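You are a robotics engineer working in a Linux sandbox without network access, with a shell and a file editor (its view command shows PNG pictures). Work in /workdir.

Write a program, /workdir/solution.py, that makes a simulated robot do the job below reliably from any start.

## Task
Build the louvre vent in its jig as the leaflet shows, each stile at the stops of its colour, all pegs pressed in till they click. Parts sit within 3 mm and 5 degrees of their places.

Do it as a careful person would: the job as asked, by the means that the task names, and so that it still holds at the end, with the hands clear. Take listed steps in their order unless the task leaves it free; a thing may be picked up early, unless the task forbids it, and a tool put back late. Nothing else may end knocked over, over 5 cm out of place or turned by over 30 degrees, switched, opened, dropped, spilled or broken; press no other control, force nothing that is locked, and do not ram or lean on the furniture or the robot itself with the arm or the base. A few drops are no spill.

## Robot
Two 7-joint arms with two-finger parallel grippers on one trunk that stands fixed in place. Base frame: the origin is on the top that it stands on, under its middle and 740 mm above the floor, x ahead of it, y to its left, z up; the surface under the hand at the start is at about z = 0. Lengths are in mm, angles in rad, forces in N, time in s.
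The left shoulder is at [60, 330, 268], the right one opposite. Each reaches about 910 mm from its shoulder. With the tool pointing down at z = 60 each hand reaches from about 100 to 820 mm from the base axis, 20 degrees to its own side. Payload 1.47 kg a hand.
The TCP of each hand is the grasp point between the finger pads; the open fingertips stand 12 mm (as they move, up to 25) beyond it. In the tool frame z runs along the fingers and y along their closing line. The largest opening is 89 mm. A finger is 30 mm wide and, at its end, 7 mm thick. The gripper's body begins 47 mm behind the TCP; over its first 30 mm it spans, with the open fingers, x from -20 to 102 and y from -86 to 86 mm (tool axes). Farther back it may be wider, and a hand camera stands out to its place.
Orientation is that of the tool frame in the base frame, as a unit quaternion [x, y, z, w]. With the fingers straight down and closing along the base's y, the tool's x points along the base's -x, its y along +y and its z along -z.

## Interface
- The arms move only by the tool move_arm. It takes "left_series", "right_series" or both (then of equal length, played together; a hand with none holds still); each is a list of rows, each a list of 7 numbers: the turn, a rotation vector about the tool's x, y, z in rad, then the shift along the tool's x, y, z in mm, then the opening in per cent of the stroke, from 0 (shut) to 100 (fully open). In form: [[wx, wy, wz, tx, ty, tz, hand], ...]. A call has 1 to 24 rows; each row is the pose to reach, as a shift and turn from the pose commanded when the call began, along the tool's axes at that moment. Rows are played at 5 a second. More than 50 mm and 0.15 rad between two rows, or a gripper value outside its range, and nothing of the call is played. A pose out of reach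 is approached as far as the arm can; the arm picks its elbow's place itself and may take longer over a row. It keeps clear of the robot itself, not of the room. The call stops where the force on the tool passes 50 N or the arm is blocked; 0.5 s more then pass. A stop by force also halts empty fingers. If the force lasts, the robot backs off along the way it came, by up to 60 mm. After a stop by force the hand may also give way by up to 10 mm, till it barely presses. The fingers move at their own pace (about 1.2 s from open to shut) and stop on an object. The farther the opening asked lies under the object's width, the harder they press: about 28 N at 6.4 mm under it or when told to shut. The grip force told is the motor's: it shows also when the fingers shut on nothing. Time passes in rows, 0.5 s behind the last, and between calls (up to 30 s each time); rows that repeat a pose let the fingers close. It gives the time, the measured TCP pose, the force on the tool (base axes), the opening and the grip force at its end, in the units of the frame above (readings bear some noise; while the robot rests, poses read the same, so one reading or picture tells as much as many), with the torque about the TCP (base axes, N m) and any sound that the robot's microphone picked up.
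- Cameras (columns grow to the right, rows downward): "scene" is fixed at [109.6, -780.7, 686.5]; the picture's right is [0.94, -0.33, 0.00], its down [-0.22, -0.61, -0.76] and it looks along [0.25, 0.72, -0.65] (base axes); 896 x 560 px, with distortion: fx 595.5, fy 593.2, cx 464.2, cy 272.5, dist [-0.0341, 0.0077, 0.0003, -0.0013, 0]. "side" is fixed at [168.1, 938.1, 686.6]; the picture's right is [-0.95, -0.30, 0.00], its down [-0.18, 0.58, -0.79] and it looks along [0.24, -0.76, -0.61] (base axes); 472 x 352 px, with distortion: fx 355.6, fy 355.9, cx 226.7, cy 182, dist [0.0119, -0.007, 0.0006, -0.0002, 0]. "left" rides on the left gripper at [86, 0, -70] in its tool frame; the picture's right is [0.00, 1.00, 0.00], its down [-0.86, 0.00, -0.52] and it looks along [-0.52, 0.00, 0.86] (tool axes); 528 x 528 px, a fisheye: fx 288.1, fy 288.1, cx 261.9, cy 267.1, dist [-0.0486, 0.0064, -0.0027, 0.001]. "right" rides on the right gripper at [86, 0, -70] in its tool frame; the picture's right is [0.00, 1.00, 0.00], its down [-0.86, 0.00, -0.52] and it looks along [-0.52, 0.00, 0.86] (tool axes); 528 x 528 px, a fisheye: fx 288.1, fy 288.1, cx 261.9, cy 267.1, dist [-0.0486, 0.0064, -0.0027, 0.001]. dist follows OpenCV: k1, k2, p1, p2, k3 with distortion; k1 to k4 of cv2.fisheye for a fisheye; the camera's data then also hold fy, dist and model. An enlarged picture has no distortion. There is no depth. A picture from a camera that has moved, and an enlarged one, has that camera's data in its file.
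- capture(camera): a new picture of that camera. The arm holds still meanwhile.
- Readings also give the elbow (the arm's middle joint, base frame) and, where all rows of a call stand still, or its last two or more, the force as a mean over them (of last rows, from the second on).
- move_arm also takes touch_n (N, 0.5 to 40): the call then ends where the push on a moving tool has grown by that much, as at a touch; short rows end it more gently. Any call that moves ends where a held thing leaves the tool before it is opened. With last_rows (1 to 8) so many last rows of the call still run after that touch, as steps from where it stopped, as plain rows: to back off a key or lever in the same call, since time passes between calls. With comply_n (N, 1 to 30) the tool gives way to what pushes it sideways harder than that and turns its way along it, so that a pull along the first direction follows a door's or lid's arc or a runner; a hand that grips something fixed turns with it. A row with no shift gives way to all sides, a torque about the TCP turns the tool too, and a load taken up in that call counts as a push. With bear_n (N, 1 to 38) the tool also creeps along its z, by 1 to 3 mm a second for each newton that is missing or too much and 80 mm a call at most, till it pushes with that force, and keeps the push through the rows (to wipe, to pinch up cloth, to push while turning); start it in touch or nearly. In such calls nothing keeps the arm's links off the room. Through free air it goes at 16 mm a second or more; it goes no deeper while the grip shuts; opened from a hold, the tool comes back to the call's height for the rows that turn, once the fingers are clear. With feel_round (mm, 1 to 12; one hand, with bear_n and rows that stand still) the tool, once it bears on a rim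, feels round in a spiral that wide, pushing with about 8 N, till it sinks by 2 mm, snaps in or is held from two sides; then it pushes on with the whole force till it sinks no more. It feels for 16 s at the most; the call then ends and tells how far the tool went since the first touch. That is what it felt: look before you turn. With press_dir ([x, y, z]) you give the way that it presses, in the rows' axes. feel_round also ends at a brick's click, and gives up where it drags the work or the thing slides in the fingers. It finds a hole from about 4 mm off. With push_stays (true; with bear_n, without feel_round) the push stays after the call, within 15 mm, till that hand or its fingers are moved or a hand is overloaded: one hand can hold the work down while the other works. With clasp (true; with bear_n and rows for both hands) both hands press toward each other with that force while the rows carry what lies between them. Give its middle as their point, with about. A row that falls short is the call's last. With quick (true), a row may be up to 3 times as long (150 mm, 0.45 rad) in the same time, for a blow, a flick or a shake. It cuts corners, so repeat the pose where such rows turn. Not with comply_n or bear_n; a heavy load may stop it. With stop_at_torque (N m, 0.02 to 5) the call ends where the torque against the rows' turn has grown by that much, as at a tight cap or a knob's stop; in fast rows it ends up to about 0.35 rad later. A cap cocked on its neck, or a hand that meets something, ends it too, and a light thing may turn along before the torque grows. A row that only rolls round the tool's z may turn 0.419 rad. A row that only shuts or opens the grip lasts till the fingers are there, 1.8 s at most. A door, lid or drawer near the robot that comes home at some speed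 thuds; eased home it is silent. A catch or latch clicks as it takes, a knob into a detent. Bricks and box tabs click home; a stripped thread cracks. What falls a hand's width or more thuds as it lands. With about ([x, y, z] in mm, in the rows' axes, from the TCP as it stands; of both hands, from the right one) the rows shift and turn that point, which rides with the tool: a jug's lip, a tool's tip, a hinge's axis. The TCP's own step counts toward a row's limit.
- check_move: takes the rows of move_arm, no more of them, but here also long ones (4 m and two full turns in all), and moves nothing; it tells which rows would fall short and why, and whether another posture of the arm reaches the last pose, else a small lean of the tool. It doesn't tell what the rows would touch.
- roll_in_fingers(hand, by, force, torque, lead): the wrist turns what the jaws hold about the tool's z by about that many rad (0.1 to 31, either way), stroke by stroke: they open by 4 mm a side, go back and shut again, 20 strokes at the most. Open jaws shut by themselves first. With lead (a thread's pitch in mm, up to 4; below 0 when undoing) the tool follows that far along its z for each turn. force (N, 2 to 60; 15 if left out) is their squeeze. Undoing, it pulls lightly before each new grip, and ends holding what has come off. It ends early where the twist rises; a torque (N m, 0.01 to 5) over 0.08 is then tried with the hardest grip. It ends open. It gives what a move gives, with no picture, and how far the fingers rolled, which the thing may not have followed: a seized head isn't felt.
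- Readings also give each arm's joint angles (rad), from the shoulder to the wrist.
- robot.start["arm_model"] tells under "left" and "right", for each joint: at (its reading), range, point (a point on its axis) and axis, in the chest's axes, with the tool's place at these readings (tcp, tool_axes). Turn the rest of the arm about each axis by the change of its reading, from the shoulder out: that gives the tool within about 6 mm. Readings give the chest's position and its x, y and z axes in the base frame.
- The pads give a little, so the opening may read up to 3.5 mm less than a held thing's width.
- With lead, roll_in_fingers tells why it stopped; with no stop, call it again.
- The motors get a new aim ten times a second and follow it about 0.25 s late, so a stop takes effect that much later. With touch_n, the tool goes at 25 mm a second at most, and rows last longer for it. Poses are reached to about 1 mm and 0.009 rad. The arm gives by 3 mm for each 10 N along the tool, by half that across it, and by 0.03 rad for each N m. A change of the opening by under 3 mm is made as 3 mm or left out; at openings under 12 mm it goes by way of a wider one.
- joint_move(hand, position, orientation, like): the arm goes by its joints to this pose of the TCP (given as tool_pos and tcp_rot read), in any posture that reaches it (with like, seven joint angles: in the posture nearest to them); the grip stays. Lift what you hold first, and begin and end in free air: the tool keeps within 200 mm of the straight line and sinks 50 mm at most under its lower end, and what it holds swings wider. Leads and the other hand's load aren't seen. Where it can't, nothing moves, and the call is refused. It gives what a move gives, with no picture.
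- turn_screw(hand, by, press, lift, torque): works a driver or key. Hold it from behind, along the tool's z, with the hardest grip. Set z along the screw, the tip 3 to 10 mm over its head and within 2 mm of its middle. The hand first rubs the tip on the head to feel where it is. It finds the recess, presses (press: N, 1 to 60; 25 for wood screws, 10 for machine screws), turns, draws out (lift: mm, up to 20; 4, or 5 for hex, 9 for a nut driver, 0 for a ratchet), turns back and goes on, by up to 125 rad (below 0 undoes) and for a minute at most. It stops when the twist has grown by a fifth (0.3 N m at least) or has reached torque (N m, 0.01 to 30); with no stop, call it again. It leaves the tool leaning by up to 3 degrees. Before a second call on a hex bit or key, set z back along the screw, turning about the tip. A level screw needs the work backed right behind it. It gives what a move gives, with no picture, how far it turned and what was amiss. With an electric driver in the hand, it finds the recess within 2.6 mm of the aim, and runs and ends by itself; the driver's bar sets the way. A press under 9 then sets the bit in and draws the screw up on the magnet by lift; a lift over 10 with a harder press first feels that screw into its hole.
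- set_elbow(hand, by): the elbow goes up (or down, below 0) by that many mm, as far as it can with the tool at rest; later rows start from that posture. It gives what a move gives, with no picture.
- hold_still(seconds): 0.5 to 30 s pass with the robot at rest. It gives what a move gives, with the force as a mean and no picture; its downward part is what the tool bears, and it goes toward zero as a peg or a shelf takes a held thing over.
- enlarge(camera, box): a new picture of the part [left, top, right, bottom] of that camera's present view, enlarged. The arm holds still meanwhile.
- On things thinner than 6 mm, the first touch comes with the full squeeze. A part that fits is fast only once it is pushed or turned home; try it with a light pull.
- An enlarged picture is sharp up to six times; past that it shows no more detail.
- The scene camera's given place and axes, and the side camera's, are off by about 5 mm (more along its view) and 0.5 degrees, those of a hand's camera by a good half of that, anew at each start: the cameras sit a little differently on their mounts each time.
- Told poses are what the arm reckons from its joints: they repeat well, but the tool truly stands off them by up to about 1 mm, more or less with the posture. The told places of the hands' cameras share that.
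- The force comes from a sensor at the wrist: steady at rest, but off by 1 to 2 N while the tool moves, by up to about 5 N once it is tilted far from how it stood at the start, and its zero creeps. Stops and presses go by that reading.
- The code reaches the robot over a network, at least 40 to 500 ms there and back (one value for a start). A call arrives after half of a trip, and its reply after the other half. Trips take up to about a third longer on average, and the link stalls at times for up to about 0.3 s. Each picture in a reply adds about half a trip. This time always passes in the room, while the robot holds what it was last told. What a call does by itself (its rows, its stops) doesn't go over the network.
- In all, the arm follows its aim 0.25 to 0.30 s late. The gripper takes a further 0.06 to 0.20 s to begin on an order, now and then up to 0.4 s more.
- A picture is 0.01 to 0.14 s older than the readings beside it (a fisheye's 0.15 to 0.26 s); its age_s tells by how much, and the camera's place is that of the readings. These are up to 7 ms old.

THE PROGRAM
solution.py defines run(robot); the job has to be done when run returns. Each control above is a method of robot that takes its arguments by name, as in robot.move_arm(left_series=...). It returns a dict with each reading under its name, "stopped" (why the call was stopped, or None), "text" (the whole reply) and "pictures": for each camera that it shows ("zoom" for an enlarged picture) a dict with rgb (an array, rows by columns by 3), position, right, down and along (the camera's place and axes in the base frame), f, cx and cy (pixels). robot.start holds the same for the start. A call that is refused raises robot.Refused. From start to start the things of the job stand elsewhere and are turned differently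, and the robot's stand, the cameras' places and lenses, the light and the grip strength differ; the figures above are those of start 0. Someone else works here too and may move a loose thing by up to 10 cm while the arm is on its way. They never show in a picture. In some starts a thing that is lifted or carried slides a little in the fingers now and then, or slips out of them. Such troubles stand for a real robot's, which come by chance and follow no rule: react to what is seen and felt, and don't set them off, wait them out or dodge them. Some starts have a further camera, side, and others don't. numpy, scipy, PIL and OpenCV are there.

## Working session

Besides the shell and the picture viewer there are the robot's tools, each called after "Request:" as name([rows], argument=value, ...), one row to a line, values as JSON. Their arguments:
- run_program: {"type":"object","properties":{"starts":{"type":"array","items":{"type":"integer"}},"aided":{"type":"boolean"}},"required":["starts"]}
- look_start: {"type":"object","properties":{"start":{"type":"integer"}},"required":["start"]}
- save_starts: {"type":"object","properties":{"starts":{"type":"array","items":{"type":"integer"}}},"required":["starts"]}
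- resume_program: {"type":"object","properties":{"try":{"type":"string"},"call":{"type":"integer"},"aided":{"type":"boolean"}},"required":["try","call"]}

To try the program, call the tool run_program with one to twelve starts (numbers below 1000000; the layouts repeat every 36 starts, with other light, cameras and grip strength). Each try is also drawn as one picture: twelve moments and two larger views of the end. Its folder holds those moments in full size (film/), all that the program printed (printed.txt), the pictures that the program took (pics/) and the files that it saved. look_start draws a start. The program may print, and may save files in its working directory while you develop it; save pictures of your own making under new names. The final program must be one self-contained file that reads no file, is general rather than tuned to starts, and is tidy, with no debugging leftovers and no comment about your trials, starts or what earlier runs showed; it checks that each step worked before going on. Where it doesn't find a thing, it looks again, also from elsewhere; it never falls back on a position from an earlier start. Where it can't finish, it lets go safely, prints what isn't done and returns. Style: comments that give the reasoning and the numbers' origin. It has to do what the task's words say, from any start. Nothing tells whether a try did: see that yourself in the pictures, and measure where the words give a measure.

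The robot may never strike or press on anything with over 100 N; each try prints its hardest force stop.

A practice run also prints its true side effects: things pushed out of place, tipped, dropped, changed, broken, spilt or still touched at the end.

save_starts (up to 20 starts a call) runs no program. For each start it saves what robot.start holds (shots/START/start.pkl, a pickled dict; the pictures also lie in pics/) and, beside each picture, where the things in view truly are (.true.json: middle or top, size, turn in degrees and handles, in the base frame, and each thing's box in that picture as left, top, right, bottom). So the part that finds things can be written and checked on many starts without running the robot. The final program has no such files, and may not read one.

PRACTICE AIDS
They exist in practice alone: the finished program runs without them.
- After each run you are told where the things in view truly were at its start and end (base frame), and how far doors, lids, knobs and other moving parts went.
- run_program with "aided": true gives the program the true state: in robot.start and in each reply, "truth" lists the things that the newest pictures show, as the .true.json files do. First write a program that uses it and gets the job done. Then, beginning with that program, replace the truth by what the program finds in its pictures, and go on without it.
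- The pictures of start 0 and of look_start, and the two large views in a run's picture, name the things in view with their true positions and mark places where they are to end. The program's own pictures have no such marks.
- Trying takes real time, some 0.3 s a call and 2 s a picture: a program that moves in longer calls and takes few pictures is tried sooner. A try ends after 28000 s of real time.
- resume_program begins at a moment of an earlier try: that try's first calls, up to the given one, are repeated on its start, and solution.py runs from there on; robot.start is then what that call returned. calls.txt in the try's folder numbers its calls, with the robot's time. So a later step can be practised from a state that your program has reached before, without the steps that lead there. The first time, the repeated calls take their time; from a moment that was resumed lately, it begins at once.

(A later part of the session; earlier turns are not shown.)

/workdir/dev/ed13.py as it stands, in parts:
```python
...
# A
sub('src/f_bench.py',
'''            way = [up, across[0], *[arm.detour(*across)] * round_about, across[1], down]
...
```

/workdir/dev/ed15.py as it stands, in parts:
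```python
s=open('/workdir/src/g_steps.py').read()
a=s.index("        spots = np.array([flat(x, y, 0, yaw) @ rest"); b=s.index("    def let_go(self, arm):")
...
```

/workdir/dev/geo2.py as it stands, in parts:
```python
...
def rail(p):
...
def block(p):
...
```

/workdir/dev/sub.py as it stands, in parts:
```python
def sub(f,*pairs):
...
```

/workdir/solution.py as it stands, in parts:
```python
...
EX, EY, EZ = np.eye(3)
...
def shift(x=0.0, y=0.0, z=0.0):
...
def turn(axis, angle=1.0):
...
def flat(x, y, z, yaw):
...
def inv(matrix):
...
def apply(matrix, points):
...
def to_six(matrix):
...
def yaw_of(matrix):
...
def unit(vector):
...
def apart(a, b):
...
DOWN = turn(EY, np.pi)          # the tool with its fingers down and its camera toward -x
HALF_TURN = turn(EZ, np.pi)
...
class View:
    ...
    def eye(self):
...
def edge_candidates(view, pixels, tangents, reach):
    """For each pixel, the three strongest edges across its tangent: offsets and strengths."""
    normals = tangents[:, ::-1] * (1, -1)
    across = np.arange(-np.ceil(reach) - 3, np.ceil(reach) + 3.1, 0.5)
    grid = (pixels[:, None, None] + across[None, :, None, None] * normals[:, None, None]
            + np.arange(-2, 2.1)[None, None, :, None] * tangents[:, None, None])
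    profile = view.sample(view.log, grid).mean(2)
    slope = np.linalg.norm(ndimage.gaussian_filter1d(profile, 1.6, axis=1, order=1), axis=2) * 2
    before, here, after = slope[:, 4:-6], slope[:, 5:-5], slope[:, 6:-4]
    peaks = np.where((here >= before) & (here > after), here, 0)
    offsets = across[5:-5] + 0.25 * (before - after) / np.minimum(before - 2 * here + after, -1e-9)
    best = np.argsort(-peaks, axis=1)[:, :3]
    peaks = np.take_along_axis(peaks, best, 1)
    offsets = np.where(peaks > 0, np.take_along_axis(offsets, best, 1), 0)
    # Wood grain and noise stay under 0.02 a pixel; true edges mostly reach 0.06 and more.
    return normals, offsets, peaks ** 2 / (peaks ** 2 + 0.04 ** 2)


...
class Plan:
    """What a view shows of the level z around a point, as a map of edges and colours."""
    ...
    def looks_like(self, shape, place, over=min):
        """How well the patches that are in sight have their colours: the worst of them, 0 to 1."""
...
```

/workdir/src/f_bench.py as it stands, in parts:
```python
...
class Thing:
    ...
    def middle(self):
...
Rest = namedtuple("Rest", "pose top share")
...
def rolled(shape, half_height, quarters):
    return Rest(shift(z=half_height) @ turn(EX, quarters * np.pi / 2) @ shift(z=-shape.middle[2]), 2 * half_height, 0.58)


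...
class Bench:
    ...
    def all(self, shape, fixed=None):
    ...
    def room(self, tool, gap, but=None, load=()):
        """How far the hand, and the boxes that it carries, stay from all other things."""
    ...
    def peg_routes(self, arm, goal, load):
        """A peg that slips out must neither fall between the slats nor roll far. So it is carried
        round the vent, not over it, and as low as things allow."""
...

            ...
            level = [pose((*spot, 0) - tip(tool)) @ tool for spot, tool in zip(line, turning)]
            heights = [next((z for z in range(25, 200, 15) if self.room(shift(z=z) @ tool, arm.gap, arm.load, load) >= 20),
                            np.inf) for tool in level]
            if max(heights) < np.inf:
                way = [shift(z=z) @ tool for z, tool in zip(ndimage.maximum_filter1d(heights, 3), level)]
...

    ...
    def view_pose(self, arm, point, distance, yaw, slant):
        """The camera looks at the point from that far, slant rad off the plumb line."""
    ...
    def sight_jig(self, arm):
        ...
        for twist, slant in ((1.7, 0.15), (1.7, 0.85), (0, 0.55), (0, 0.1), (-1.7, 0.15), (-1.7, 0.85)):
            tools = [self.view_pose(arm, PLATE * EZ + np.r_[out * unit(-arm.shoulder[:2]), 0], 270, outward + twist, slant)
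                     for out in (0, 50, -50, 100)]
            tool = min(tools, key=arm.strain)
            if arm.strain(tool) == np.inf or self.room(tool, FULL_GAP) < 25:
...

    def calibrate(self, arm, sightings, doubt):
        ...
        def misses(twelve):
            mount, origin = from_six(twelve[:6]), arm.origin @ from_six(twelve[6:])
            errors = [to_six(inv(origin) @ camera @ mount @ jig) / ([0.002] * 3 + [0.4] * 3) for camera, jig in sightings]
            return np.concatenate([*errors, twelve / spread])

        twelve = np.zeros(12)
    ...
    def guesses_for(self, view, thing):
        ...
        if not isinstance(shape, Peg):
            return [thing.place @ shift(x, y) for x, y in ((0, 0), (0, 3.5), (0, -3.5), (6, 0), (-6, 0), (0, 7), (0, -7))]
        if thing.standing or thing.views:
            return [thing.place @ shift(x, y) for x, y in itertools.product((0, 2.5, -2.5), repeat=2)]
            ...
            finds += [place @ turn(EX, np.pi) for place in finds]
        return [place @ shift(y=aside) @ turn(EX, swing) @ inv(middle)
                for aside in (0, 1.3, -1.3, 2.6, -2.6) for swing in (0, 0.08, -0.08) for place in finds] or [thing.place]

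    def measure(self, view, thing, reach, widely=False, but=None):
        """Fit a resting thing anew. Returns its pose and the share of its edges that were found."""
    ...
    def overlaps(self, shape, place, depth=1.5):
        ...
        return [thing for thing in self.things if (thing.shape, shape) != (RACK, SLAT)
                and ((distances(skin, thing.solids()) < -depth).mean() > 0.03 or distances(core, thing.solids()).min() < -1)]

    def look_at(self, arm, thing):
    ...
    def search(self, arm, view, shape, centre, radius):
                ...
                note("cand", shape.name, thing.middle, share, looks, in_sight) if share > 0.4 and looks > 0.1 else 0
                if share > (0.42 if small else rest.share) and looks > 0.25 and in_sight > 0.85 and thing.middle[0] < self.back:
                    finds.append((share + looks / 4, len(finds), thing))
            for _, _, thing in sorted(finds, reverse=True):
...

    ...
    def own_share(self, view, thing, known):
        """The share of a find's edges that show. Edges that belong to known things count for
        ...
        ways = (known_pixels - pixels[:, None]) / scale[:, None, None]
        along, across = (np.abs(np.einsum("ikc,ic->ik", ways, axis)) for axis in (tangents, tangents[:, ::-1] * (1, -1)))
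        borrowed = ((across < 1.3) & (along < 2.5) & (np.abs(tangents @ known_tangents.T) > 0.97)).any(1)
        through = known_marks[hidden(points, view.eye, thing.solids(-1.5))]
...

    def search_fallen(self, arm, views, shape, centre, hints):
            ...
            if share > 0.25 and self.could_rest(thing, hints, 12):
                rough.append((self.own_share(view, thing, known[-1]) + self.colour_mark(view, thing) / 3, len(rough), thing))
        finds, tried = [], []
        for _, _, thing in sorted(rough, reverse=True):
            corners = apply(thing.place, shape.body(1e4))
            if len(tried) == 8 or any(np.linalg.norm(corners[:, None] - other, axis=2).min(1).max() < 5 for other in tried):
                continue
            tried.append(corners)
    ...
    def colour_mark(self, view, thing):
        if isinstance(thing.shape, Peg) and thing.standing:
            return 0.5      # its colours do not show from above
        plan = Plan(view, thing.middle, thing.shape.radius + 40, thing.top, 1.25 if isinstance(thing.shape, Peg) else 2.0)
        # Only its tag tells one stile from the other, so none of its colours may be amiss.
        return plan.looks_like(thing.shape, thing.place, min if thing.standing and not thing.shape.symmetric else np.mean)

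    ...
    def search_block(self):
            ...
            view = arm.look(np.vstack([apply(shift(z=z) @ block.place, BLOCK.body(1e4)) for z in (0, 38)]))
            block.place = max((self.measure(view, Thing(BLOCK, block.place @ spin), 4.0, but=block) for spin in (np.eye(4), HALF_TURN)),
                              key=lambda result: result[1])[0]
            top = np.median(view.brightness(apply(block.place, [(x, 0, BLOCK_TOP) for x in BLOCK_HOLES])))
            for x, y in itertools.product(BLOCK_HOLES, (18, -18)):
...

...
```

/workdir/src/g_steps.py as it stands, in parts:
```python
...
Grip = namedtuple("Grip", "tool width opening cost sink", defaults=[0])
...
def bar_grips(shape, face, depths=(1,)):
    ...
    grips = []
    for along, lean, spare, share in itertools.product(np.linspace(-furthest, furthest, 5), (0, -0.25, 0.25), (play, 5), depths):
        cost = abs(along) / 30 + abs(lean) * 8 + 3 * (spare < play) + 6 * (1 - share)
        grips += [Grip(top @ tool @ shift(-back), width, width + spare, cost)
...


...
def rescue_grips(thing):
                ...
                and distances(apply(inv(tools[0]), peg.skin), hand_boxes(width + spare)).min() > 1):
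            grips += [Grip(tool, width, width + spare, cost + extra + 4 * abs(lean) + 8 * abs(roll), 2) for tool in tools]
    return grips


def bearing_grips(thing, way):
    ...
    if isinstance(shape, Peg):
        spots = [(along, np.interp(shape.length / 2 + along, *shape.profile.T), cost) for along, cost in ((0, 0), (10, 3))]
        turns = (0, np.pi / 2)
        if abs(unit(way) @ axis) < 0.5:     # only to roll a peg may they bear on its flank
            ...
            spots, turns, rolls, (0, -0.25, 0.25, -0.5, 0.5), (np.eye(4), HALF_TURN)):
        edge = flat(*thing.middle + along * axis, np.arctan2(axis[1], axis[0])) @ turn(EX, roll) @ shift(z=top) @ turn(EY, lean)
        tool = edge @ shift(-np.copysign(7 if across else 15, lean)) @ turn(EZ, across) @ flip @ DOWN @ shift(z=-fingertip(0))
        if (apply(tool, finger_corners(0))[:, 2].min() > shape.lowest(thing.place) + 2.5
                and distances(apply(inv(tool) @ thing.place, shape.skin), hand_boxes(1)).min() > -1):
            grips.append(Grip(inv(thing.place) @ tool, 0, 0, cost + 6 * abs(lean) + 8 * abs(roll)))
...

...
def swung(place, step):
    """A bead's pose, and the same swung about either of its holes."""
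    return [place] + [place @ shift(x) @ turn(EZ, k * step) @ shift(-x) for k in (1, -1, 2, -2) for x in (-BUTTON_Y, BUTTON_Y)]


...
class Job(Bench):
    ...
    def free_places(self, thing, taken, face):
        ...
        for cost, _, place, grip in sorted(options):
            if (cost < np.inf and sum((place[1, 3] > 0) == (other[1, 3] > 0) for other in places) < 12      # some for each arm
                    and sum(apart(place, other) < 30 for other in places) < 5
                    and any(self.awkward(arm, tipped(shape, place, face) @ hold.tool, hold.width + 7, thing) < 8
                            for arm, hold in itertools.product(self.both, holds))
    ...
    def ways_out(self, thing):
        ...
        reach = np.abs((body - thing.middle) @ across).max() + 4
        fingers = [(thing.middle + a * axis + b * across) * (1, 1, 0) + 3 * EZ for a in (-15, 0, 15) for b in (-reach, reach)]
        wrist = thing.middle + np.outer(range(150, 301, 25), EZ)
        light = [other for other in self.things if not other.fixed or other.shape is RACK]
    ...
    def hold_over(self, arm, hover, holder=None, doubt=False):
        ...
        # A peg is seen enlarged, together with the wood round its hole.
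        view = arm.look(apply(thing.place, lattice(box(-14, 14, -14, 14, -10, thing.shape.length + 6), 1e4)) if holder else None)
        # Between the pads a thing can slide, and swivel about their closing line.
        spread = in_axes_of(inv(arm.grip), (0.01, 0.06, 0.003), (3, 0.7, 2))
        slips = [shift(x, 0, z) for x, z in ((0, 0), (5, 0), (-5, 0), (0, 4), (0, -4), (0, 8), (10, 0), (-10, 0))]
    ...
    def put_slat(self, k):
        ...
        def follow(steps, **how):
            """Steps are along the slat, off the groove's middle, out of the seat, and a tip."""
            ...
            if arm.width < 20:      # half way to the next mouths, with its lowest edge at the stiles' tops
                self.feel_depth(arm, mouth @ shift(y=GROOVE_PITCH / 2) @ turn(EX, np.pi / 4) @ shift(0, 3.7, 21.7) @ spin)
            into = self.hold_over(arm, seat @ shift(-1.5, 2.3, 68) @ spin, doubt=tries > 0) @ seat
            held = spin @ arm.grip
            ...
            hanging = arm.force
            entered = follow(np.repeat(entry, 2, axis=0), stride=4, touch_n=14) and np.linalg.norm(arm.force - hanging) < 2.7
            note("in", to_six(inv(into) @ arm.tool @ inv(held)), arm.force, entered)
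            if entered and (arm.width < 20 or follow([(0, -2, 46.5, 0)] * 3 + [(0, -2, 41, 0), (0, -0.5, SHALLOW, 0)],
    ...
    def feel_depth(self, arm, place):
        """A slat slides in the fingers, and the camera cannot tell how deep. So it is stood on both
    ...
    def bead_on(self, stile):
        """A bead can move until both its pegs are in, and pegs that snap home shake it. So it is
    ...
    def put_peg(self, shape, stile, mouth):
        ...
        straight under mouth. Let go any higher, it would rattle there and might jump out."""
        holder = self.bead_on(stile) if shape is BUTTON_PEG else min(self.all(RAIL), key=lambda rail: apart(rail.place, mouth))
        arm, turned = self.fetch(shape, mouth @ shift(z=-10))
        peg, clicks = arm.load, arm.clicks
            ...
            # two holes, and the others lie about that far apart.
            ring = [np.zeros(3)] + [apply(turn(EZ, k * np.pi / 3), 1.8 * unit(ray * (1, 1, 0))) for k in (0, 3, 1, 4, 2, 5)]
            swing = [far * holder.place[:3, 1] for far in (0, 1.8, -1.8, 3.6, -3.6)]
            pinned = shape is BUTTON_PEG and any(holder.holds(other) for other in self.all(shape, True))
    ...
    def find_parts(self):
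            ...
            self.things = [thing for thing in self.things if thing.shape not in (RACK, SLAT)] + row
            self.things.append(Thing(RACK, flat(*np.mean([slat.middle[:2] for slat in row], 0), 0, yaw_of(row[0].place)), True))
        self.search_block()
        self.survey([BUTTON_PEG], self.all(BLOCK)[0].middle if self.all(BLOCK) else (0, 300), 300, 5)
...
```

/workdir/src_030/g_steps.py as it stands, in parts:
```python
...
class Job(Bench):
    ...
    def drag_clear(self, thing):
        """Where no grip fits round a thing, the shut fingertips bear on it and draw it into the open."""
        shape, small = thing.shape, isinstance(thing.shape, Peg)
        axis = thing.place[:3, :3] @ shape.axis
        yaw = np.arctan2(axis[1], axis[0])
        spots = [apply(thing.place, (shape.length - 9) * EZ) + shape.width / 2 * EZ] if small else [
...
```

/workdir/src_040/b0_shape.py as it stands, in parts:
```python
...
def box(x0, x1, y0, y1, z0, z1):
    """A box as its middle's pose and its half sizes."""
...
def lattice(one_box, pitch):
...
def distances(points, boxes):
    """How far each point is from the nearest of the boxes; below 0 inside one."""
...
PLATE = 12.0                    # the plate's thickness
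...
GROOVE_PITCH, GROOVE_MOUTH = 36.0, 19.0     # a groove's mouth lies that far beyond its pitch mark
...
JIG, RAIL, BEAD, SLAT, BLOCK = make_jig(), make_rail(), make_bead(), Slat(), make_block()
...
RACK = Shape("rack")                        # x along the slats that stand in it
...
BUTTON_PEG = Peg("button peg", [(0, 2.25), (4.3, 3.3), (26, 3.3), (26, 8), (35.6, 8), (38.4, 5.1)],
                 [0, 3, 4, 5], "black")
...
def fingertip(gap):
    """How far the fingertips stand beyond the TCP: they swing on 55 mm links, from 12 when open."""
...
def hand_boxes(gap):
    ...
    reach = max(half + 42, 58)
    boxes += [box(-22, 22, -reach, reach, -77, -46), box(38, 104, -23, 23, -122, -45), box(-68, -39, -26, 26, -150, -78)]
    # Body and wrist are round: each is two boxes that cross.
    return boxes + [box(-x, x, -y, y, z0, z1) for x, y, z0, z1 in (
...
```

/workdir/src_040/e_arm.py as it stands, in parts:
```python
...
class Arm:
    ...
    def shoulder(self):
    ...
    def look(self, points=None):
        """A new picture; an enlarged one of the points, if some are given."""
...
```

```bash
cd /workdir && cat src/e_arm.py
```

```text
# ---------------------------------------------------------------------------------------------
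# One arm. It takes and gives poses in the jig's frame, once it has been told where that is.
# ---------------------------------------------------------------------------------------------

class Arm:
    WRIST = 220.0       # the wrist lies about this far behind the TCP
    GIVE = np.array([0.15, 0.15, 0.3])      # mm for each newton, along the tool's axes

    def __init__(self, robot, side):
        self.robot, self.side = robot, side
        self.origin, self.mount = np.eye(4), np.eye(4)
        self.clicks = 0
        self.read(robot.start)
        self.aim, self.trust, self.opening = self.told, 1, self.gap
        chest = pose(robot.start["chest position"], np.array(robot.start["chest axes"]).T)
        model = robot.start["arm_model"][side]
        self.told_shoulder = apply(chest, model["point"][1])
        self.told_neighbour = apply(chest, robot.start["arm_model"]["left" if side == "right" else "right"]["point"][1])
        self.sense = float(np.sign(model["axis"][0][2]))        # one arm is the other's mirror image
        picture = robot.start["pictures"][side]
        self.tint = bench_tint(picture["rgb"])
        self.first_view = self.view_of(picture)
        self.camera = inv(self.told) @ self.first_view.told
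        self.load = self.grip = None        # the thing in the fingers, and the tool's pose in it
        self.width = 0.0                    # what the opening read when it was gripped
        self.taken_from = None

    def read(self, reply):
        def reading(name):
            return np.array(reply[f"{self.side}_{name}"], float)

        self.told = pose(reading("tool_pos"), Rotation.from_quat(reading("tcp_rot")).as_matrix())
        self.force, self.gap, self.elbow = reading("force"), float(reading("finger_gap")), reading("elbow")
        self.joints = reading("joint angles")
        self.stopped, self.fell_short = reply["stopped"], "out of reach" in reply["text"]
        self.clicks += any(sound in str(reply.get("heard")) for sound in ("snap", "click"))

    @property
    def tool(self):
        return inv(self.origin) @ self.told

    @property
    def aimed(self):
        return inv(self.origin) @ self.aim

    @property
    def shoulder(self):
        return apply(inv(self.origin), self.told_shoulder)

    def posture(self, tool):
        """The tool's lean, its yaw, the last joint's twist, and the wrist as seen from the shoulder.

        The last joint ends where the camera points back at the shoulder, so the yaw is counted
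        on from the opposite side: a way between two such yaws never passes that end.
        """
        fingers = tool[:3, 2]
        lean = unit(np.cross(-EZ, fingers)) * np.arccos(np.clip(-fingers[2], -1, 1))
        wrist = tool[:3, 3] - self.WRIST * fingers - self.shoulder
        outward = np.arctan2(wrist[1], wrist[0]) - np.pi
        twist = wrap(yaw_of(turn(-lean) @ tool @ DOWN) - outward)
        return lean, outward + twist, twist, wrist

    def cramp(self, tool):
        """By how many mm a pose lies too near the shoulder; below 0 if it does not.

        check_move finds an upright tool in reach from about 190 mm off the shoulder. But once the
        wrist's bending joint (by the arm's model, 247 mm behind the TCP and 76 mm aside) is within
        168 mm of it, the elbow is bent to its end and swings far out. An arm that stands well to
        the jig's right has furniture there.
        """
        fingers = tool[:3, 2]
        behind = tool[:3, 3] - 247 * fingers - self.shoulder
        joint = behind - 76 * unit(behind - fingers * (fingers @ behind))
        folded = 168 - np.linalg.norm(np.maximum(joint, (-np.inf, -np.inf, 0)))
        return max(172 - np.hypot(*self.posture(tool)[3][:2]), folded if self.hemmed else -np.inf)

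    @property
    def hemmed(self):
        return self.shoulder[1] < -200

    def strain(self, tool):
        """How awkward a pose is: 0 in the middle of the arm's ranges, infinite well outside."""
        _, _, twist, wrist = self.posture(tool)
        cramp, far = self.cramp(tool), np.linalg.norm(wrist)
        spot = apply(self.origin, wrist + self.shoulder)[:2]
        near = min(np.linalg.norm(spot - self.told_neighbour[:2]), np.linalg.norm(spot) + 70)
        # check_move finds an upright tool in reach up to about 710 mm off the shoulder. It keeps
        # the wrist some 200 mm from the other shoulder, and 130 from the pole between them.
        if cramp > 0 or far > 745 or abs(twist) > 2.9 or near < 200:
            return np.inf
        return (max(0, 78 + cramp) / 30 + max(0, 38 + cramp) / 10 + max(0, far - 520) / 50
                + max(0, abs(twist) - 2) * 3 + abs(twist) / 10 + max(0, 290 - near) / 20
                + max(0, tool[:3, 2] @ self.outward(tool) - 0.15) * 3)

    def outward(self, tool):
        return unit((tool[:3, 3] - self.shoulder) * (1, 1, 0))

    def drawn_in(self, tool):
        """The pose with the fingers no longer leaning away from the shoulder. Leaning that way they
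        line up with the forearm, and a tool that is led round that line ends with its wrist flipped."""
        outward = self.outward(tool)
        angle = max(0, np.arctan2(tool[:3, 2] @ outward, -tool[2, 2]))
        drawn = pose(tool[:3, 3]) @ turn(np.cross(EZ, outward), angle) @ pose(rotation=tool[:3, :3])
        return drawn if self.strain(drawn) < np.inf else tool

    def blend(self, start, end, part):
        """The pose that part of the way (0 to 1) from start to end."""
        (lean0, yaw0), (lean1, yaw1) = self.posture(start)[:2], self.posture(end)[:2]
        return (pose(start[:3, 3] + part * (end[:3, 3] - start[:3, 3])) @ turn(lean0 + part * (lean1 - lean0))
                @ turn(EZ, yaw0 + part * (yaw1 - yaw0)) @ DOWN)

    def between(self, poses, stride, swing):
        """Poses from the first to the last, by way of the others, at most stride mm and swing rad apart."""
        path = []
        for start, end in zip(poses, poses[1:]):
            (lean0, yaw0), (lean1, yaw1) = self.posture(start)[:2], self.posture(end)[:2]
            angle = np.hypot(np.linalg.norm(lean1 - lean0) * 1.3, yaw1 - yaw0)
            count = int(np.ceil(max(apart(start, end) / stride, angle / swing, 1)))
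            path += [self.blend(start, end, (k + 1) / count) for k in range(count)]
        return path

    def rows(self, path):
        rows, last = [], np.zeros(3)
        for tool in path:
            spin, way = np.split(to_six(inv(self.aimed) @ tool), 2)
            # Past half a turn a rotation vector flips, and the arm would read that as turning back.
            last = min(spin, spin - 2 * np.pi * unit(spin), key=lambda vector: np.linalg.norm(vector - last))
            rows.append([*last.tolist(), *way.tolist(), min(100.0, self.opening / FULL_GAP * 100)])
        return {self.side + "_series": rows}

    def detour(self, start, end):
        """Half way between two poses, but 380 mm from the shoulder: clear of the arm's own foot."""
        hub = self.blend(start, end, 0.5)
        out = hub[:2, 3] - self.shoulder[:2]
        return shift(*(380 * unit(out) - out)) @ hub

    def can_follow(self, poses):
        path = self.between([self.aimed, *poses], 2000, 1.2)
        try:
            return "fall short" not in self.robot.check_move(**self.rows(path))["text"]
        except self.robot.Refused:
            return False

    def reaches(self, poses):
        """Whether the arm gets to the first pose, straight or round about, and on through the others."""
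        return self.can_follow(poses) or self.can_follow([self.detour(self.aimed, poses[0]), *poses])

    def move(self, *poses, opening=None, stride=40.0, **how):
        """Go through the poses. False if a touch, a force or the end of its reach stopped the arm."""
        self.opening = self.opening if opening is None else float(opening)
        path = self.between([self.aimed, *poses], stride, 0.12)
        for first in range(0, len(path), 24):
            part = path[first:first + 24]
            self.read(self.robot.move_arm(**self.rows(part), **how))
            # Rows count from the last aim, which is not told. It is known as long as moves run
            # to their end; after a stop it is guessed from the pose and the force. Each pose
            # reached in free air then refines it: their mean evens out the joints' coarse steps.
            self.aim = self.origin @ part[-1]
            if self.stopped or "bear_n" in how:
                self.aim, self.trust = self.told @ shift(*(-self.GIVE * (self.force @ self.told[:3, :3]))), 0
            elif self.fell_short or (apart(self.aim, self.told) > 4 and np.linalg.norm(self.force) < 6):
                self.fell_short |= apart(self.aim, self.told) > 8
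                self.aim, self.trust = self.told, 0
            elif np.linalg.norm(self.force) < 3 and not how:
                self.trust = min(self.trust + 1, 6)
                self.aim = self.aim @ from_six(to_six(inv(self.aim) @ self.told) / self.trust)
            if self.load and self.gap < self.width - 3:
                raise Gone(f"the {self.load.shape.name} slipped out of the fingers")
            if self.stopped or self.fell_short:
                return False
        return True

    def set_gap(self, opening):
        self.move(self.aimed, opening=opening)

    def raise_elbow(self):
        """Turns of the tool drag the elbow aside and down, until joints come to their ends."""
        wrist = apply(self.told, (0, 0, -self.WRIST)) - self.told_shoulder
        elbow = self.elbow - self.told_shoulder
        if abs(unit(np.cross(EZ, wrist)) @ unit(elbow - unit(wrist) * (unit(wrist) @ elbow))) > (0.25 if self.hemmed else 0.35):
            self.read(self.robot.set_elbow(hand=self.side, by=250))

    def sweep(self, *poses, opening=None):
        """A long move. A swinging arm leaves its elbow behind, where it may meet the room, so
        the elbow is raised each time the wrist has gone about half a radian round the shoulder,
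        and every few rows where room is short."""
        path, part = self.between([self.aimed, *poses], 40, 0.12), []
        for tool in path:
            part.append(tool)
            start, end = self.posture(self.aimed)[3][:2], self.posture(tool)[3][:2]
            swung = np.linalg.norm(end - start) > 0.45 * np.linalg.norm(start)
            if tool is path[-1] or swung or (self.hemmed and len(part) >= (4 if self.cramp(tool) > -60 else 8)):
                before = self.aimed
                if not self.move(*part, opening=opening):
                    if self.stopped:
                        trouble = Trouble(f"the {self.side} hand was stopped on its way: {self.stopped}")
                        self.move(before)
                        self.raise_elbow()
                        raise trouble
                    return
                self.raise_elbow()
                part = []

    @property
    def wound(self):
        """The upper arm has rolled over, the wrist has flipped, or the last joint is a turn off its
        reckoned twist. The joints then work near their ends."""
        return (abs(self.joints[2]) > 2 or abs(self.joints[4]) > 1.6 or self.joints[5] < 0
                or abs(self.joints[6] + self.sense * self.posture(self.tool)[2]) > 2.2)

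    def roll_back(self):
        """Turn the last joint off its end. There, the tool's pose does not tell which of its ends that is."""
        beyond = self.joints[6] - np.clip(self.joints[6], -2, 2)
        if beyond:
            path = [self.aimed @ turn(EZ, -self.sense * beyond * part) for part in np.linspace(0.125, 1, 8)]
            self.read(self.robot.move_arm(**self.rows(path)))
            self.aim, self.trust = self.told, 0

    def unwind(self):
        """Bring the joints to the middle of their ranges, with the tool where it is, high up."""
        _, _, twist, wrist = self.posture(self.tool)
        like = [self.sense * float(np.arctan2(wrist[1], wrist[0])), 0, 0, 2.0, 0, 1.5, -self.sense * float(twist)]
        self.read(self.robot.joint_move(hand=self.side, position=self.told[:3, 3].tolist(), like=like,
                                        orientation=Rotation.from_matrix(self.told[:3, :3]).as_quat().tolist()))
        self.aim, self.trust = self.told, 0

    def view_of(self, picture):
        fingers = [(self.tool @ middle, half + 1.0) for middle, half in hand_boxes(self.gap)[:7]]
        return View(picture, inv(self.origin), self.mount, fingers, self.tint)

    def look(self, points=None):
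        """A new picture; an enlarged one of the points, if some are given."""
        if points is None:
            return self.view_of(self.robot.capture(camera=self.side)["pictures"][self.side])
        pixels = self.first_view.project(apply(inv(self.tool @ self.camera), points))
        width = self.first_view.rgb.shape[1]
        half = np.clip(np.ptp(pixels, axis=0).max() / 2 + 15, width / 12, width / 3)
        middle = np.clip((pixels.min(0) + pixels.max(0)) / 2, half + 1, width - half - 1)
        frame = np.round(np.r_[middle - half, middle + half]).astype(int).tolist()
        return self.view_of(self.robot.enlarge(camera=self.side, box=frame)["pictures"]["zoom"])
```

```bash
cd /workdir && cp -r src src_043pre && python3 build.py final && cp solution.py /tmp/before.py && python3 - <<'E'
import sys; sys.path.insert(0,'dev')
from sub import sub
sub('src/b0_shape.py',
'''box(38, 104, -23, 23, -122, -45), box(-68''','''box(38, 104, -23, 23, -122, -45),
              box(-68''')
sub('src/e_arm.py',
'''        if abs(unit(np.cross(EZ, wrist)) @ unit(elbow - unit(wrist) * (unit(wrist) @ elbow))) > (0.25 if self.hemmed else 0.35):
''','''        aside = unit(np.cross(EZ, wrist)) @ unit(elbow - unit(wrist) * (unit(wrist) @ elbow))
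        if abs(aside) > (0.25 if self.hemmed else 0.35):
''')
sub('src/f_bench.py',
'''    return Rest(shift(z=half_height) @ turn(EX, quarters * np.pi / 2) @ shift(z=-shape.middle[2]), 2 * half_height, 0.58)
''','''    place = shift(z=half_height) @ turn(EX, quarters * np.pi / 2) @ shift(z=-shape.middle[2])
    return Rest(place, 2 * half_height, 0.58)
''',
'''            heights = [next((z for z in range(25, 200, 15) if self.room(shift(z=z) @ tool, arm.gap, arm.load, load) >= 20),
                            np.inf) for tool in level]
''','''            heights = [next((z for z in range(25, 200, 15)
                             if self.room(shift(z=z) @ tool, arm.gap, arm.load, load) >= 20), np.inf) for tool in level]
''',
'''            tools = [self.view_pose(arm, PLATE * EZ + np.r_[out * unit(-arm.shoulder[:2]), 0], 270, outward + twist, slant)
                     for out in (0, 50, -50, 100)]
''','''            tools = [self.view_pose(arm, np.r_[out * unit(-arm.shoulder[:2]), PLATE], 270, outward + twist, slant)
                     for out in (0, 50, -50, 100)]
''',
'''            errors = [to_six(inv(origin) @ camera @ mount @ jig) / ([0.002] * 3 + [0.4] * 3) for camera, jig in sightings]
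''','''            errors = [to_six(inv(origin) @ camera @ mount @ jig) / ([0.002] * 3 + [0.4] * 3)
                      for camera, jig in sightings]
''',
'''            return [thing.place @ shift(x, y) for x, y in ((0, 0), (0, 3.5), (0, -3.5), (6, 0), (-6, 0), (0, 7), (0, -7))]
''','''            offsets = ((0, 0), (0, 3.5), (0, -3.5), (6, 0), (-6, 0), (0, 7), (0, -7))
            return [thing.place @ shift(x, y) for x, y in offsets]
''',
'''        return [place @ shift(y=aside) @ turn(EX, swing) @ inv(middle)
                for aside in (0, 1.3, -1.3, 2.6, -2.6) for swing in (0, 0.08, -0.08) for place in finds] or [thing.place]
''','''        return [place @ shift(y=aside) @ turn(EX, swing) @ inv(middle) for aside in (0, 1.3, -1.3, 2.6, -2.6)
                for swing in (0, 0.08, -0.08) for place in finds] or [thing.place]
''',
'''.mean() > 0.03 or distances(core''','''.mean() > 0.03
                     or distances(core''',
'''and looks > 0.25 and in_sight > 0.85 and thing.middle[0] < self.back:''','''and looks > 0.25 and in_sight > 0.85
                        and thing.middle[0] < self.back):''',
'''                if share > (0.42 if small''','''                if (share > (0.42 if small''',
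'''        along, across = (np.abs(np.einsum("ikc,ic->ik", ways, axis)) for axis in (tangents, tangents[:, ::-1] * (1, -1)))
''','''        normals = tangents[:, ::-1] * (1, -1)
        along, across = (np.abs(np.einsum("ikc,ic->ik", ways, axis)) for axis in (tangents, normals))
''',
'''                rough.append((self.own_share(view, thing, known[-1]) + self.colour_mark(view, thing) / 3, len(rough), thing))
''','''                mark = self.own_share(view, thing, known[-1]) + self.colour_mark(view, thing) / 3
                rough.append((mark, len(rough), thing))
''',
'''.min(1).max() < 5 for other in tried):''','''.min(1).max() < 5
                                      for other in tried):''',
'''        plan = Plan(view, thing.middle, thing.shape.radius + 40, thing.top, 1.25 if isinstance(thing.shape, Peg) else 2.0)
''','''        plan = Plan(view, thing.middle, shape.radius + 40, thing.top, 1.25 if small else 2.0)
''',
'''        if isinstance(thing.shape, Peg) and thing.standing:
            return 0.5 ''','''        shape, small = thing.shape, isinstance(thing.shape, Peg)
        if small and thing.standing:
            return 0.5 ''',
'''plan.looks_like(thing.shape, thing.place, min if thing.standing and not thing.shape.symmetric else np.mean)''','''plan.looks_like(shape, thing.place, min if thing.standing and not shape.symmetric else np.mean)''',
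'''            block.place = max((self.measure(view, Thing(BLOCK, block.place @ spin), 4.0, but=block) for spin in (np.eye(4), HALF_TURN)),
                              key=lambda result: result[1])[0]
''','''            block.place = max((self.measure(view, Thing(BLOCK, block.place @ spin), 4.0, but=block)
                               for spin in (np.eye(4), HALF_TURN)), key=lambda result: result[1])[0]
''')
sub('src/g_steps.py',
'''itertools.product(np.linspace(-furthest, furthest, 5), (0, -0.25, 0.25), (play, 5), depths):''','''itertools.product(
            np.linspace(-furthest, furthest, 5), (0, -0.25, 0.25), (play, 5), depths):''',
'''            grips += [Grip(tool, width, width + spare, cost + extra + 4 * abs(lean) + 8 * abs(roll), 2) for tool in tools]
''','''            grips += [Grip(tool, width, width + spare, cost + extra + 4 * abs(lean) + 8 * abs(roll), 2)
                      for tool in tools]
''',
'''*shape.profile.T), cost) for along, cost in ((0, 0), (10, 3))]''','''*shape.profile.T), cost)
                 for along, cost in ((0, 0), (10, 3))]''',
'''        edge = flat(*thing.middle + along * axis, np.arctan2(axis[1], axis[0])) @ turn(EX, roll) @ shift(z=top) @ turn(EY, lean)
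        tool = edge @ shift(-np.copysign(7 if across else 15, lean)) @ turn(EZ, across) @ flip @ DOWN @ shift(z=-fingertip(0))
''','''        edge = flat(*thing.middle + along * axis, np.arctan2(axis[1], axis[0])) @ turn(EX, roll) @ shift(z=top)
        ends = edge @ turn(EY, lean) @ shift(-np.copysign(7 if across else 15, lean))
        tool = ends @ turn(EZ, across) @ flip @ DOWN @ shift(z=-fingertip(0))
''',
'''@ shift(-x) for k in (1, -1, 2, -2) for x''','''@ shift(-x)
                      for k in (1, -1, 2, -2) for x''',
'''            if (cost < np.inf and sum((place[1, 3] > 0) == (other[1, 3] > 0) for other in places) < 12      # some for each arm
''','''            if (cost < np.inf
                    and sum((place[1, 3] > 0) == (other[1, 3] > 0) for other in places) < 12        # some for each arm
''',
'''* (1, 1, 0) + 3 * EZ for a in (-15, 0, 15)''','''* (1, 1, 0) + 3 * EZ
                   for a in (-15, 0, 15)''',
'''        view = arm.look(apply(thing.place, lattice(box(-14, 14, -14, 14, -10, thing.shape.length + 6), 1e4)) if holder else None)
''','''        view = arm.look(apply(thing.place, lattice(box(-14, 14, -14, 14, -10, thing.shape.length + 6), 1e4))
                        if holder else None)
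''',
'''                self.feel_depth(arm, mouth @ shift(y=GROOVE_PITCH / 2) @ turn(EX, np.pi / 4) @ shift(0, 3.7, 21.7) @ spin)
''','''                between = mouth @ shift(y=GROOVE_PITCH / 2) @ turn(EX, np.pi / 4) @ shift(0, 3.7, 21.7)
                self.feel_depth(arm, between @ spin)
''',
'''            entered = follow(np.repeat(entry, 2, axis=0), stride=4, touch_n=14) and np.linalg.norm(arm.force - hanging) < 2.7
''','''            entered = (follow(np.repeat(entry, 2, axis=0), stride=4, touch_n=14)
                       and np.linalg.norm(arm.force - hanging) < 2.7)
''',
'''        holder = self.bead_on(stile) if shape is BUTTON_PEG else min(self.all(RAIL), key=lambda rail: apart(rail.place, mouth))
''','''        holder = (self.bead_on(stile) if shape is BUTTON_PEG
                  else min(self.all(RAIL), key=lambda rail: apart(rail.place, mouth)))
''',
'''1.8 * unit(ray * (1, 1, 0))) for k in (0, 3''','''1.8 * unit(ray * (1, 1, 0)))
                                    for k in (0, 3''',
'''            self.things.append(Thing(RACK, flat(*np.mean([slat.middle[:2] for slat in row], 0), 0, yaw_of(row[0].place)), True))
''','''            middle = np.mean([slat.middle[:2] for slat in row], 0)
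            self.things.append(Thing(RACK, flat(*middle, 0, yaw_of(row[0].place)), True))
''')
E
python3 build.py final; python3 dev/lint.py; diff /tmp/before.py solution.py | grep -c '^[<>]'
```

```text
2457 lines; longest 120 over 125: 0 over 120: 0
324 # The two halves are of one piece: no edge runs between them.
870 """The pose that part of the way (0 to 1) from start to end."""
918 # Rows count from the last aim, which is not told. It is known as long as moves run
1249 """The pictures from the start, then new ones from high up, near and far from each shoulder."""
1354 """Poses near a resting thing's own to start fits from, since a fit may catch a wrong edge."""
92
```

```bash
cd /workdir && cat src/b0_shape.py
```

```text
# ---------------------------------------------------------------------------------------------
# The shapes of the kit and of the hand. Sizes were measured in enlarged pictures of them.
# ---------------------------------------------------------------------------------------------

def box(x0, x1, y0, y1, z0, z1):
    """A box as its middle's pose and its half sizes."""
    low, high = np.array([x0, y0, z0], float), np.array([x1, y1, z1], float)
    return pose((low + high) / 2), np.abs(high - low) / 2


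def lattice(one_box, pitch):
    middle, half = one_box
    axes = [np.linspace(-size, size, int(np.ceil(2 * size / pitch)) + 1) for size in half]
    return apply(middle, np.stack(np.meshgrid(*axes), -1).reshape(-1, 3))


def distances(points, boxes):
    """How far each point is from the nearest of the boxes; below 0 inside one."""
    nearest = np.full(len(points), np.inf)
    for middle, half in boxes:
        out = np.abs(apply(inv(middle), points)) - half
        nearest = np.minimum(nearest, np.linalg.norm(np.maximum(out, 0), axis=1) + np.minimum(out.max(1), 0))
    return nearest


class Shape:
    """A rigid thing: points along its edges, patches of known colour and the boxes it fills."""

    axis = EX       # its long direction

    def __init__(self, name, symmetric=False):
        self.name = name
        self.symmetric = symmetric      # the same after half a turn about its z
        self.points, self.tangents = np.zeros((0, 3)), np.zeros((0, 3))
        self.patches, self.boxes, self.holes = [], [], []
        self.plain = np.zeros((0, 2, 3))    # pairs of points on one face, with no edge between them

    def add(self, points, tangents):
        self.points = np.vstack([self.points, points])
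        self.tangents = np.vstack([self.tangents, np.broadcast_to(tangents, points.shape)])

    def line(self, start, end, pitch=3.0):
        start, end = np.array(start, float), np.array(end, float)
        count = max(2, round(np.linalg.norm(end - start) / pitch))
        self.add(start + np.outer((np.arange(count) + 0.5) / count, end - start), unit(end - start))

    def rectangle(self, x0, x1, y0, y1, z, pitch=3.0):
        corners = [(x0, y0, z), (x1, y0, z), (x1, y1, z), (x0, y1, z)]
        for start, end in zip(corners, corners[1:] + corners[:1]):
            self.line(start, end, pitch)

    def ring(self, x, y, z, radius, count=20):
        angles = np.arange(count) * 2 * np.pi / count
        out = np.c_[np.cos(angles), np.sin(angles), 0 * angles]
        self.add((x, y, z) + radius * out, np.cross(EZ, out))

    def hole(self, x, y, z, radius):
        self.holes.append((x, y, z))
        self.ring(x, y, z, radius)
        self.patch("dark", x - 1, x + 1, y - 1, y + 1, z)

    def cuboid(self, x0, x1, y0, y1, z0, z1):
        self.rectangle(x0, x1, y0, y1, z0)
        self.rectangle(x0, x1, y0, y1, z1)
        for x, y in itertools.product((x0, x1), (y0, y1)):
            self.line((x, y, z0), (x, y, z1))
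        self.solid(x0, x1, y0, y1, z0, z1)

    def patch(self, colour, x0, x1, y0, y1, z):
        self.patches.append((colour, lattice(box(x0, x1, y0, y1, z, z), 14)))

    def flanks(self, colour, x, y, z0, z1):
        """Patches on both long sides. They show when the thing has fallen over."""
        self.patches += [(colour, lattice(box(-x, x, side, side, z0, z1), 14)) for side in (-y, y)]

    def plain_strip(self, x0, x1, y, z):
        pairs = [[(x, y, z), (x + 3, y, z)] for x in range(x0, x1 - 2, 2)]
        self.plain = np.vstack([self.plain, pairs])

    def solid(self, x0, x1, y0, y1, z0, z1):
        self.boxes.append(box(x0, x1, y0, y1, z0, z1))

    def solids(self, place, grow=0.0):
        return [(place @ middle, half + grow) for middle, half in self.boxes]

    def body(self, pitch):
        return np.vstack([lattice(one, pitch) for one in self.boxes])

    def lowest(self, place):
        return apply(place, self.body(1e4))[:, 2].min()

    def skin(self):
        """Points all over its surface, to measure distances from."""
        points = self.body(4.0 if self.radius < 170 else 10.0)
        return points[distances(points, self.boxes) > -0.01]

    def radius(self):
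        return np.linalg.norm(self.body(1e4), axis=1).max()

    def middle(self):
        corners = self.body(1e4)
        return (corners.min(0) + corners.max(0)) / 2

    def edges(self, eye):
        """The edge points, with their tangents, that an eye sees (all in the shape's frame)."""
        # The boxes are shrunk a little, or each would hide its own edges.
        shown = ~hidden(self.points, eye, self.solids(np.eye(4), -0.25))
        return self.points[shown], self.tangents[shown]


class Peg(Shape):
    """A round thing along z, from (z, radius) pairs. Its outline depends on where the eye is."""

    axis = EZ

    def __init__(self, name, profile, rims, colour):
        super().__init__(name, symmetric=True)
        self.profile = np.array(profile, float)
        self.length, self.width = self.profile[-1, 0], 2 * self.profile[:, 1].max()
        self.rims, self.colour = rims, colour
        for (z0, r0), (z1, r1) in zip(profile, profile[1:]):
            if z1 > z0:
                radius = 0.85 * max(r0, r1)     # a square post that the round one nearly covers
                self.solid(-radius, radius, -radius, radius, z0, z1)
                heights = np.arange(z0 + 2, z1 - 1, 3.0)
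                if len(heights) > 2:
                    self.patches.append((colour, np.outer(heights, EZ)))

    def lowest(self, place):
        return place[2, 3] + (self.profile @ (place[2, 2], -np.hypot(*place[2, :2]))).min()

    def edges(self, eye):
        outline = Shape(self.name)
        bearing, distance = np.arctan2(eye[1], eye[0]), max(np.hypot(eye[0], eye[1]), 1e-6)
        for (z0, r0), (z1, r1) in zip(self.profile, self.profile[1:]):
            if z1 > z0:
                # Sight lines graze a cone where its radius, carried on to the eye's level, is
                # the eye's distance from the axis times the cosine of the angle round it.
                cosine = (r0 + (r1 - r0) * (eye[2] - z0) / (z1 - z0)) / distance
                for side in (-1, 1) if abs(cosine) < 1 else ():
                    angle = bearing + side * np.arccos(cosine)
                    out = np.array([np.cos(angle), np.sin(angle), 0])
                    outline.line(r0 * out + z0 * EZ, r1 * out + z1 * EZ, 1.0)
        for z, radius in self.profile[self.rims]:
            outline.ring(0, 0, z, radius, round(5 * radius))
        rays = outline.points[:, None] + unit(eye - outline.points)[:, None] * np.arange(0.5, 50)[:, None]
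        radii = np.interp(rays[..., 2], *self.profile.T, left=0, right=0)
        shown = ~(np.hypot(rays[..., 0], rays[..., 1]) < radii - 0.2).any(1)
        return outline.points[shown], outline.tangents[shown]


# The jig's frame is the frame of the whole job: its origin is on the bench under the middle of
# the plate, x points from the red stops to the blue ones, z up.
PLATE = 12.0                    # the plate's thickness
FRAME_TOP = PLATE + 40          # the top of stiles and rails in the jig
STILE_X, RAIL_Y = 91.0, 117.0   # middles of the stiles and the rails; the corner holes are there
BUTTON_Y = 54.0                 # the button pegs' holes, along a stile
GROOVE_PITCH, GROOVE_MOUTH = 36.0, 19.0     # a groove's mouth lies that far beyond its pitch mark
GROOVE_WIDTH, GROOVE_LENGTH = 8.9, 49.5     # the grooves slant by 45 degrees
BLOCK_TOP, BLOCK_FLOOR = 20.0, 8.0          # the peg block's top and the floor of its holes
LEAFLET_FOOT = 190.0                        # how far the leaflet's foot plate reaches back
BLOCK_HOLES = (-51.0, -17.0, 17.0, 51.0)    # along it; wide ones at y = 18, narrow ones at -18


def make_jig():
    jig = Shape("jig")
    jig.rectangle(-125, 125, -152, 152, PLATE)
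    jig.solid(-125, 125, -152, 152, 0, PLATE)
    for a in (-1, 1):
        jig.ring(116 * a, 0, PLATE, 3.75)
        jig.ring(0, 142 * a, PLATE, 3.75)
        for b in (-1, 1):
            jig.patch("blue" if a > 0 else "red", 113 * a, 118 * a, 68 * b, 112 * b, PLATE + 10)
            for x0, x1, y0, y1, height in ((107.5, 123.5, 60, 120, 10), (50, 110, 132.5, 150.2, 10),
                                           (55, 74.5, 65 - 5 * b, 79 - 5 * b, 6)):
                for inset, z in ((0, 0), (0, height - 2.5), (2.5, height)):     # chamfered stops
                    corners = (a * (x0 + inset), a * (x1 - inset), b * (y0 + inset), b * (y1 - inset))
                    jig.rectangle(*corners, PLATE + z, 4.0)
                    if z:
                        jig.solid(*corners, PLATE, PLATE + z)
    return jig


def make_stile(colour, grooved):
    """x along it, the way the grooves rise; grooved is the sign of y on the grooves' side."""
    stile = Shape(colour + " stile")
    stile.rectangle(-101.5, 101.5, -16, 16, 40)
    stile.rectangle(-132, 132, -16, 16, 0)
    stile.solid(-101.5, 101.5, -16, 16, 0, 40)
    stile.solid(-132, 132, -16, 16, 0, 20)
    stile.rectangle(-30, 30, -2 * grooved, -12 * grooved, 40)
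    stile.patch(colour, -25, 25, -6 * grooved, -8 * grooved, 40)
    stile.flanks("brown", 110, 16, 4, 14)
    stile.patch("brown", -100, 100, -8, 8, 0)
    stile.plain_strip(-45, 45, 0, 0)
    stile.plain_strip(-80, 80, -16 * grooved, 20)
    for a in (-1, 1):
        stile.rectangle(101.5 * a, 132 * a, -16, 16, 20)
        stile.hole(BUTTON_Y * a, 0, 40, 3.55)
        stile.hole(RAIL_Y * a, 0, 20, 5.15)
        stile.patch("brown", 66 * a, 96 * a, -10 * grooved, 2 * grooved, 40)
        for b in (-16, 16):
            stile.line((132 * a, b, 0), (132 * a, b, 20))
            stile.line((101.5 * a, b, 20), (101.5 * a, b, 40))
    down, across = unit(np.array([[-1.0, 0, -1], [1, 0, -1]]))
    for k in range(-2, 3):
        mouth = np.array([k * GROOVE_PITCH + GROOVE_MOUTH, 16 * grooved, 40])
        lips = [mouth + a * GROOVE_WIDTH / 2 ** 0.5 * EX for a in (-1, 1)]
        ends = [mouth + GROOVE_LENGTH * down + a * GROOVE_WIDTH / 2 * across for a in (-1, 1)]
        floor = -8 * grooved * EY
        stile.line(lips[0] + floor, lips[1] + floor, 2)
        for lip, end in zip(lips, ends):
            stile.line(lip, lip + floor, 2)
            stile.line(lip, end, 4)
    return stile


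def make_rail():
    rail = Shape("rail", symmetric=True)
    rail.cuboid(-107, 107, -15, 15, 20, 40)
    rail.cuboid(-74.6, 74.6, -15, 15, 0, 20)
    # The two halves are of one piece: no edge runs between them.
    real = (rail.points[:, 2] != 20) | (np.abs(rail.points[:, 0]) > 74.5)
    rail.points, rail.tangents = rail.points[real], rail.tangents[real]
    rail.flanks("brown", 68, 15, 6, 26)
    rail.patch("brown", -68, 68, -8, 8, 0)
    for a in (-1, 1):
        rail.hole(STILE_X * a, 0, 40, 5.15)
        rail.patch("brown", 5 * a, 78 * a, -8, 8, 40)
    return rail


def make_bead():
    bead = Shape("cover bead", symmetric=True)
    bead.cuboid(-100, 100, -16, 16, 0, 12)
    bead.patch("brown", -40, 40, -9, 9, 12)
    for a in (-1, 1):
        bead.hole(BUTTON_Y * a, 0, 12, 3.8)
        bead.patch("brown", 66 * a, 94 * a, -9, 9, 12)
    return bead


class Slat(Shape):
    """x along it, y through it, z across its width, from its middle. Its edges are rounded."""

    HALF, ROUNDING = np.array([82.0, 4, 22]), 1.0

    def __init__(self):
        super().__init__("slat", symmetric=True)
        self.cuboid(-82, 82, -4, 4, -22, 22)
        for x in (-82, 82):     # seen edge-on, only its ends tell where it is along and across
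            self.line((x, -2.5, 22), (x, 2.5, 22), 0.25)
        for x in (-52, 0, 52):
            self.patch("pale", x - 24, x + 24, 0, 0, 22)
        self.flanks("pale", 74, 4, -15, 9)
        for x, (y, z) in itertools.product((-80, 65), ((0, 22), (-4, 12), (4, 12))):
            self.plain_strip(x, x + 15, y, z)

    def edges(self, eye):
        # A rounded edge shows where the sight line grazes it, or at its middle between two
        # faces that are both in sight.
        points, tangents = super().edges(eye)
        out = np.sign(points) * (np.abs(points) > self.HALF - 1e-6)
        facing = out * (eye - points)
        grazing = np.abs(facing).sum(1, keepdims=True) - np.abs(facing)
        normals = unit(out * np.where((facing < 0).any(1, keepdims=True), grazing, 1))
        return points + self.ROUNDING * (normals - out), tangents


def make_block():
    block = Shape("peg block")
    block.cuboid(-69, 69, -36, 36, 0, BLOCK_TOP)
    block.patch("tan", -60, 60, -30, -8, BLOCK_TOP)
    for x in BLOCK_HOLES:
        block.ring(x, -18, BLOCK_TOP, 4.1)
        block.ring(x, 18, BLOCK_TOP, 5.7)
    return block


def make_leaflet():
    """From the middle of its lower edge, x toward its back: an A3 board that leans by 30 degrees."""
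    leaflet, lean = Shape("leaflet"), turn(EY, np.pi / 6)
    leaflet.line((0, -210, 0), (0, 210, 0), 6.0)
    for y in (-210, 210):
        leaflet.line((0, y, 0), apply(lean, (0, y, 297)), 4.0)
        leaflet.patch("bench", -8, 8, y * 1.06, y * 1.12, 0)
        leaflet.patch("white", 8, 14, y * 0.8, y * 0.94, 0)
    leaflet.patch("white", 5, 5, -180, 180, 0)
    leaflet.patch("bench", -8, -8, -180, 180, 0)
    middle, half = box(0, 8, -210, 210, 0, 297)
    leaflet.boxes.append((lean @ middle, half))
    leaflet.solid(0, LEAFLET_FOOT, -210, 210, 0, 4)
    leaflet.solid(100, LEAFLET_FOOT, -140, 140, 0, 160)     # its prop
    return leaflet


JIG, RAIL, BEAD, SLAT, BLOCK = make_jig(), make_rail(), make_bead(), Slat(), make_block()
LEAFLET = make_leaflet()
RACK = Shape("rack")                        # x along the slats that stand in it
RACK.solid(-45, 45, -78, 78, 0, 22)
POST = Shape("post")                        # an arm's foot, or the camera's pole between them
POST.solid(-62, 62, -45, 45, 0, 340)
POST.solid(-45, 45, -62, 62, 0, 340)
RED_STILE, BLUE_STILE = make_stile("red", 1), make_stile("blue", -1)
CORNER_PEG = Peg("corner peg", [(0, 3.5), (4, 5), (53, 5), (54, 4.2)], [0, 3], "pale")
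BUTTON_PEG = Peg("button peg", [(0, 2.25), (4.3, 3.3), (26, 3.3), (26, 8), (35.6, 8), (38.4, 5.1)],
                 [0, 3, 4, 5], "black")

PEG_THROUGH = {CORNER_PEG: 20.0, BUTTON_PEG: 12.0}     # how deep a peg is in when it meets the stile,
PEG_DEPTH = {CORNER_PEG: 36.0, BUTTON_PEG: 26.0}       # and once it has clicked; the last 11 mm are tight

CAMERA_AT = np.array([86.0, 0, -70])        # a hand camera in the tool's frame
FISHEYE_RIM = 1.02                          # beyond this radius, in focal lengths, all is black
FULL_GAP = 88.8


def fingertip(gap):
    """How far the fingertips stand beyond the TCP: they swing on 55 mm links, from 12 when open."""
    return np.sqrt(55 ** 2 - (35.5 - (FULL_GAP - gap) / 2) ** 2) - 30


def hand_boxes(gap):
    """The hand in the tool's frame: fingers (the first four boxes), links, camera, plug, body, wrist."""
    tip, half = fingertip(gap), gap / 2
    boxes = [box(-15, 15, a * half, a * (half + 7), tip - 38, tip) for a in (-1, 1)]
    boxes += [box(-10, 10, a * half, a * (half + 14), tip - 50, tip - 11) for a in (-1, 1)]
    boxes += [box(-20, 20, a * half, a * (half + 26), -47, tip - 38) for a in (-1, 1)]
    reach = max(half + 42, 58)
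    boxes += [box(-22, 22, -reach, reach, -77, -46), box(38, 104, -23, 23, -122, -45),
              box(-68, -39, -26, 26, -150, -78)]
    # Body and wrist are round: each is two boxes that cross.
    return boxes + [box(-x, x, -y, y, z0, z1) for x, y, z0, z1 in (
        (42, 30, -160, -68), (29, 57, -160, -68), (52, 32, -300, -160), (32, 52, -300, -160))]


def finger_corners(gap):
    return np.vstack([lattice(one, 1e4) for one in hand_boxes(gap)[:2]])
```

```bash
cd /workdir && python3 build.py && ls runs | sed 's/_start/ /' | awk '{print $2}' | sort -n | uniq | tr '\n' ' '; rm -rf src_043pre; cp -r src src_043; df -h . | tail -1
```

```text
0 1 2 3 4 5 6 7 8 9 10 11 12 16 19 36 37 38 39 40 41 42 43 44 45 46 47 48 49 50 51 52 53 54 55 72 73 75 77 79 80 83 84 88 91 /dev/vda        252G  7.7G   74G  10% /
```

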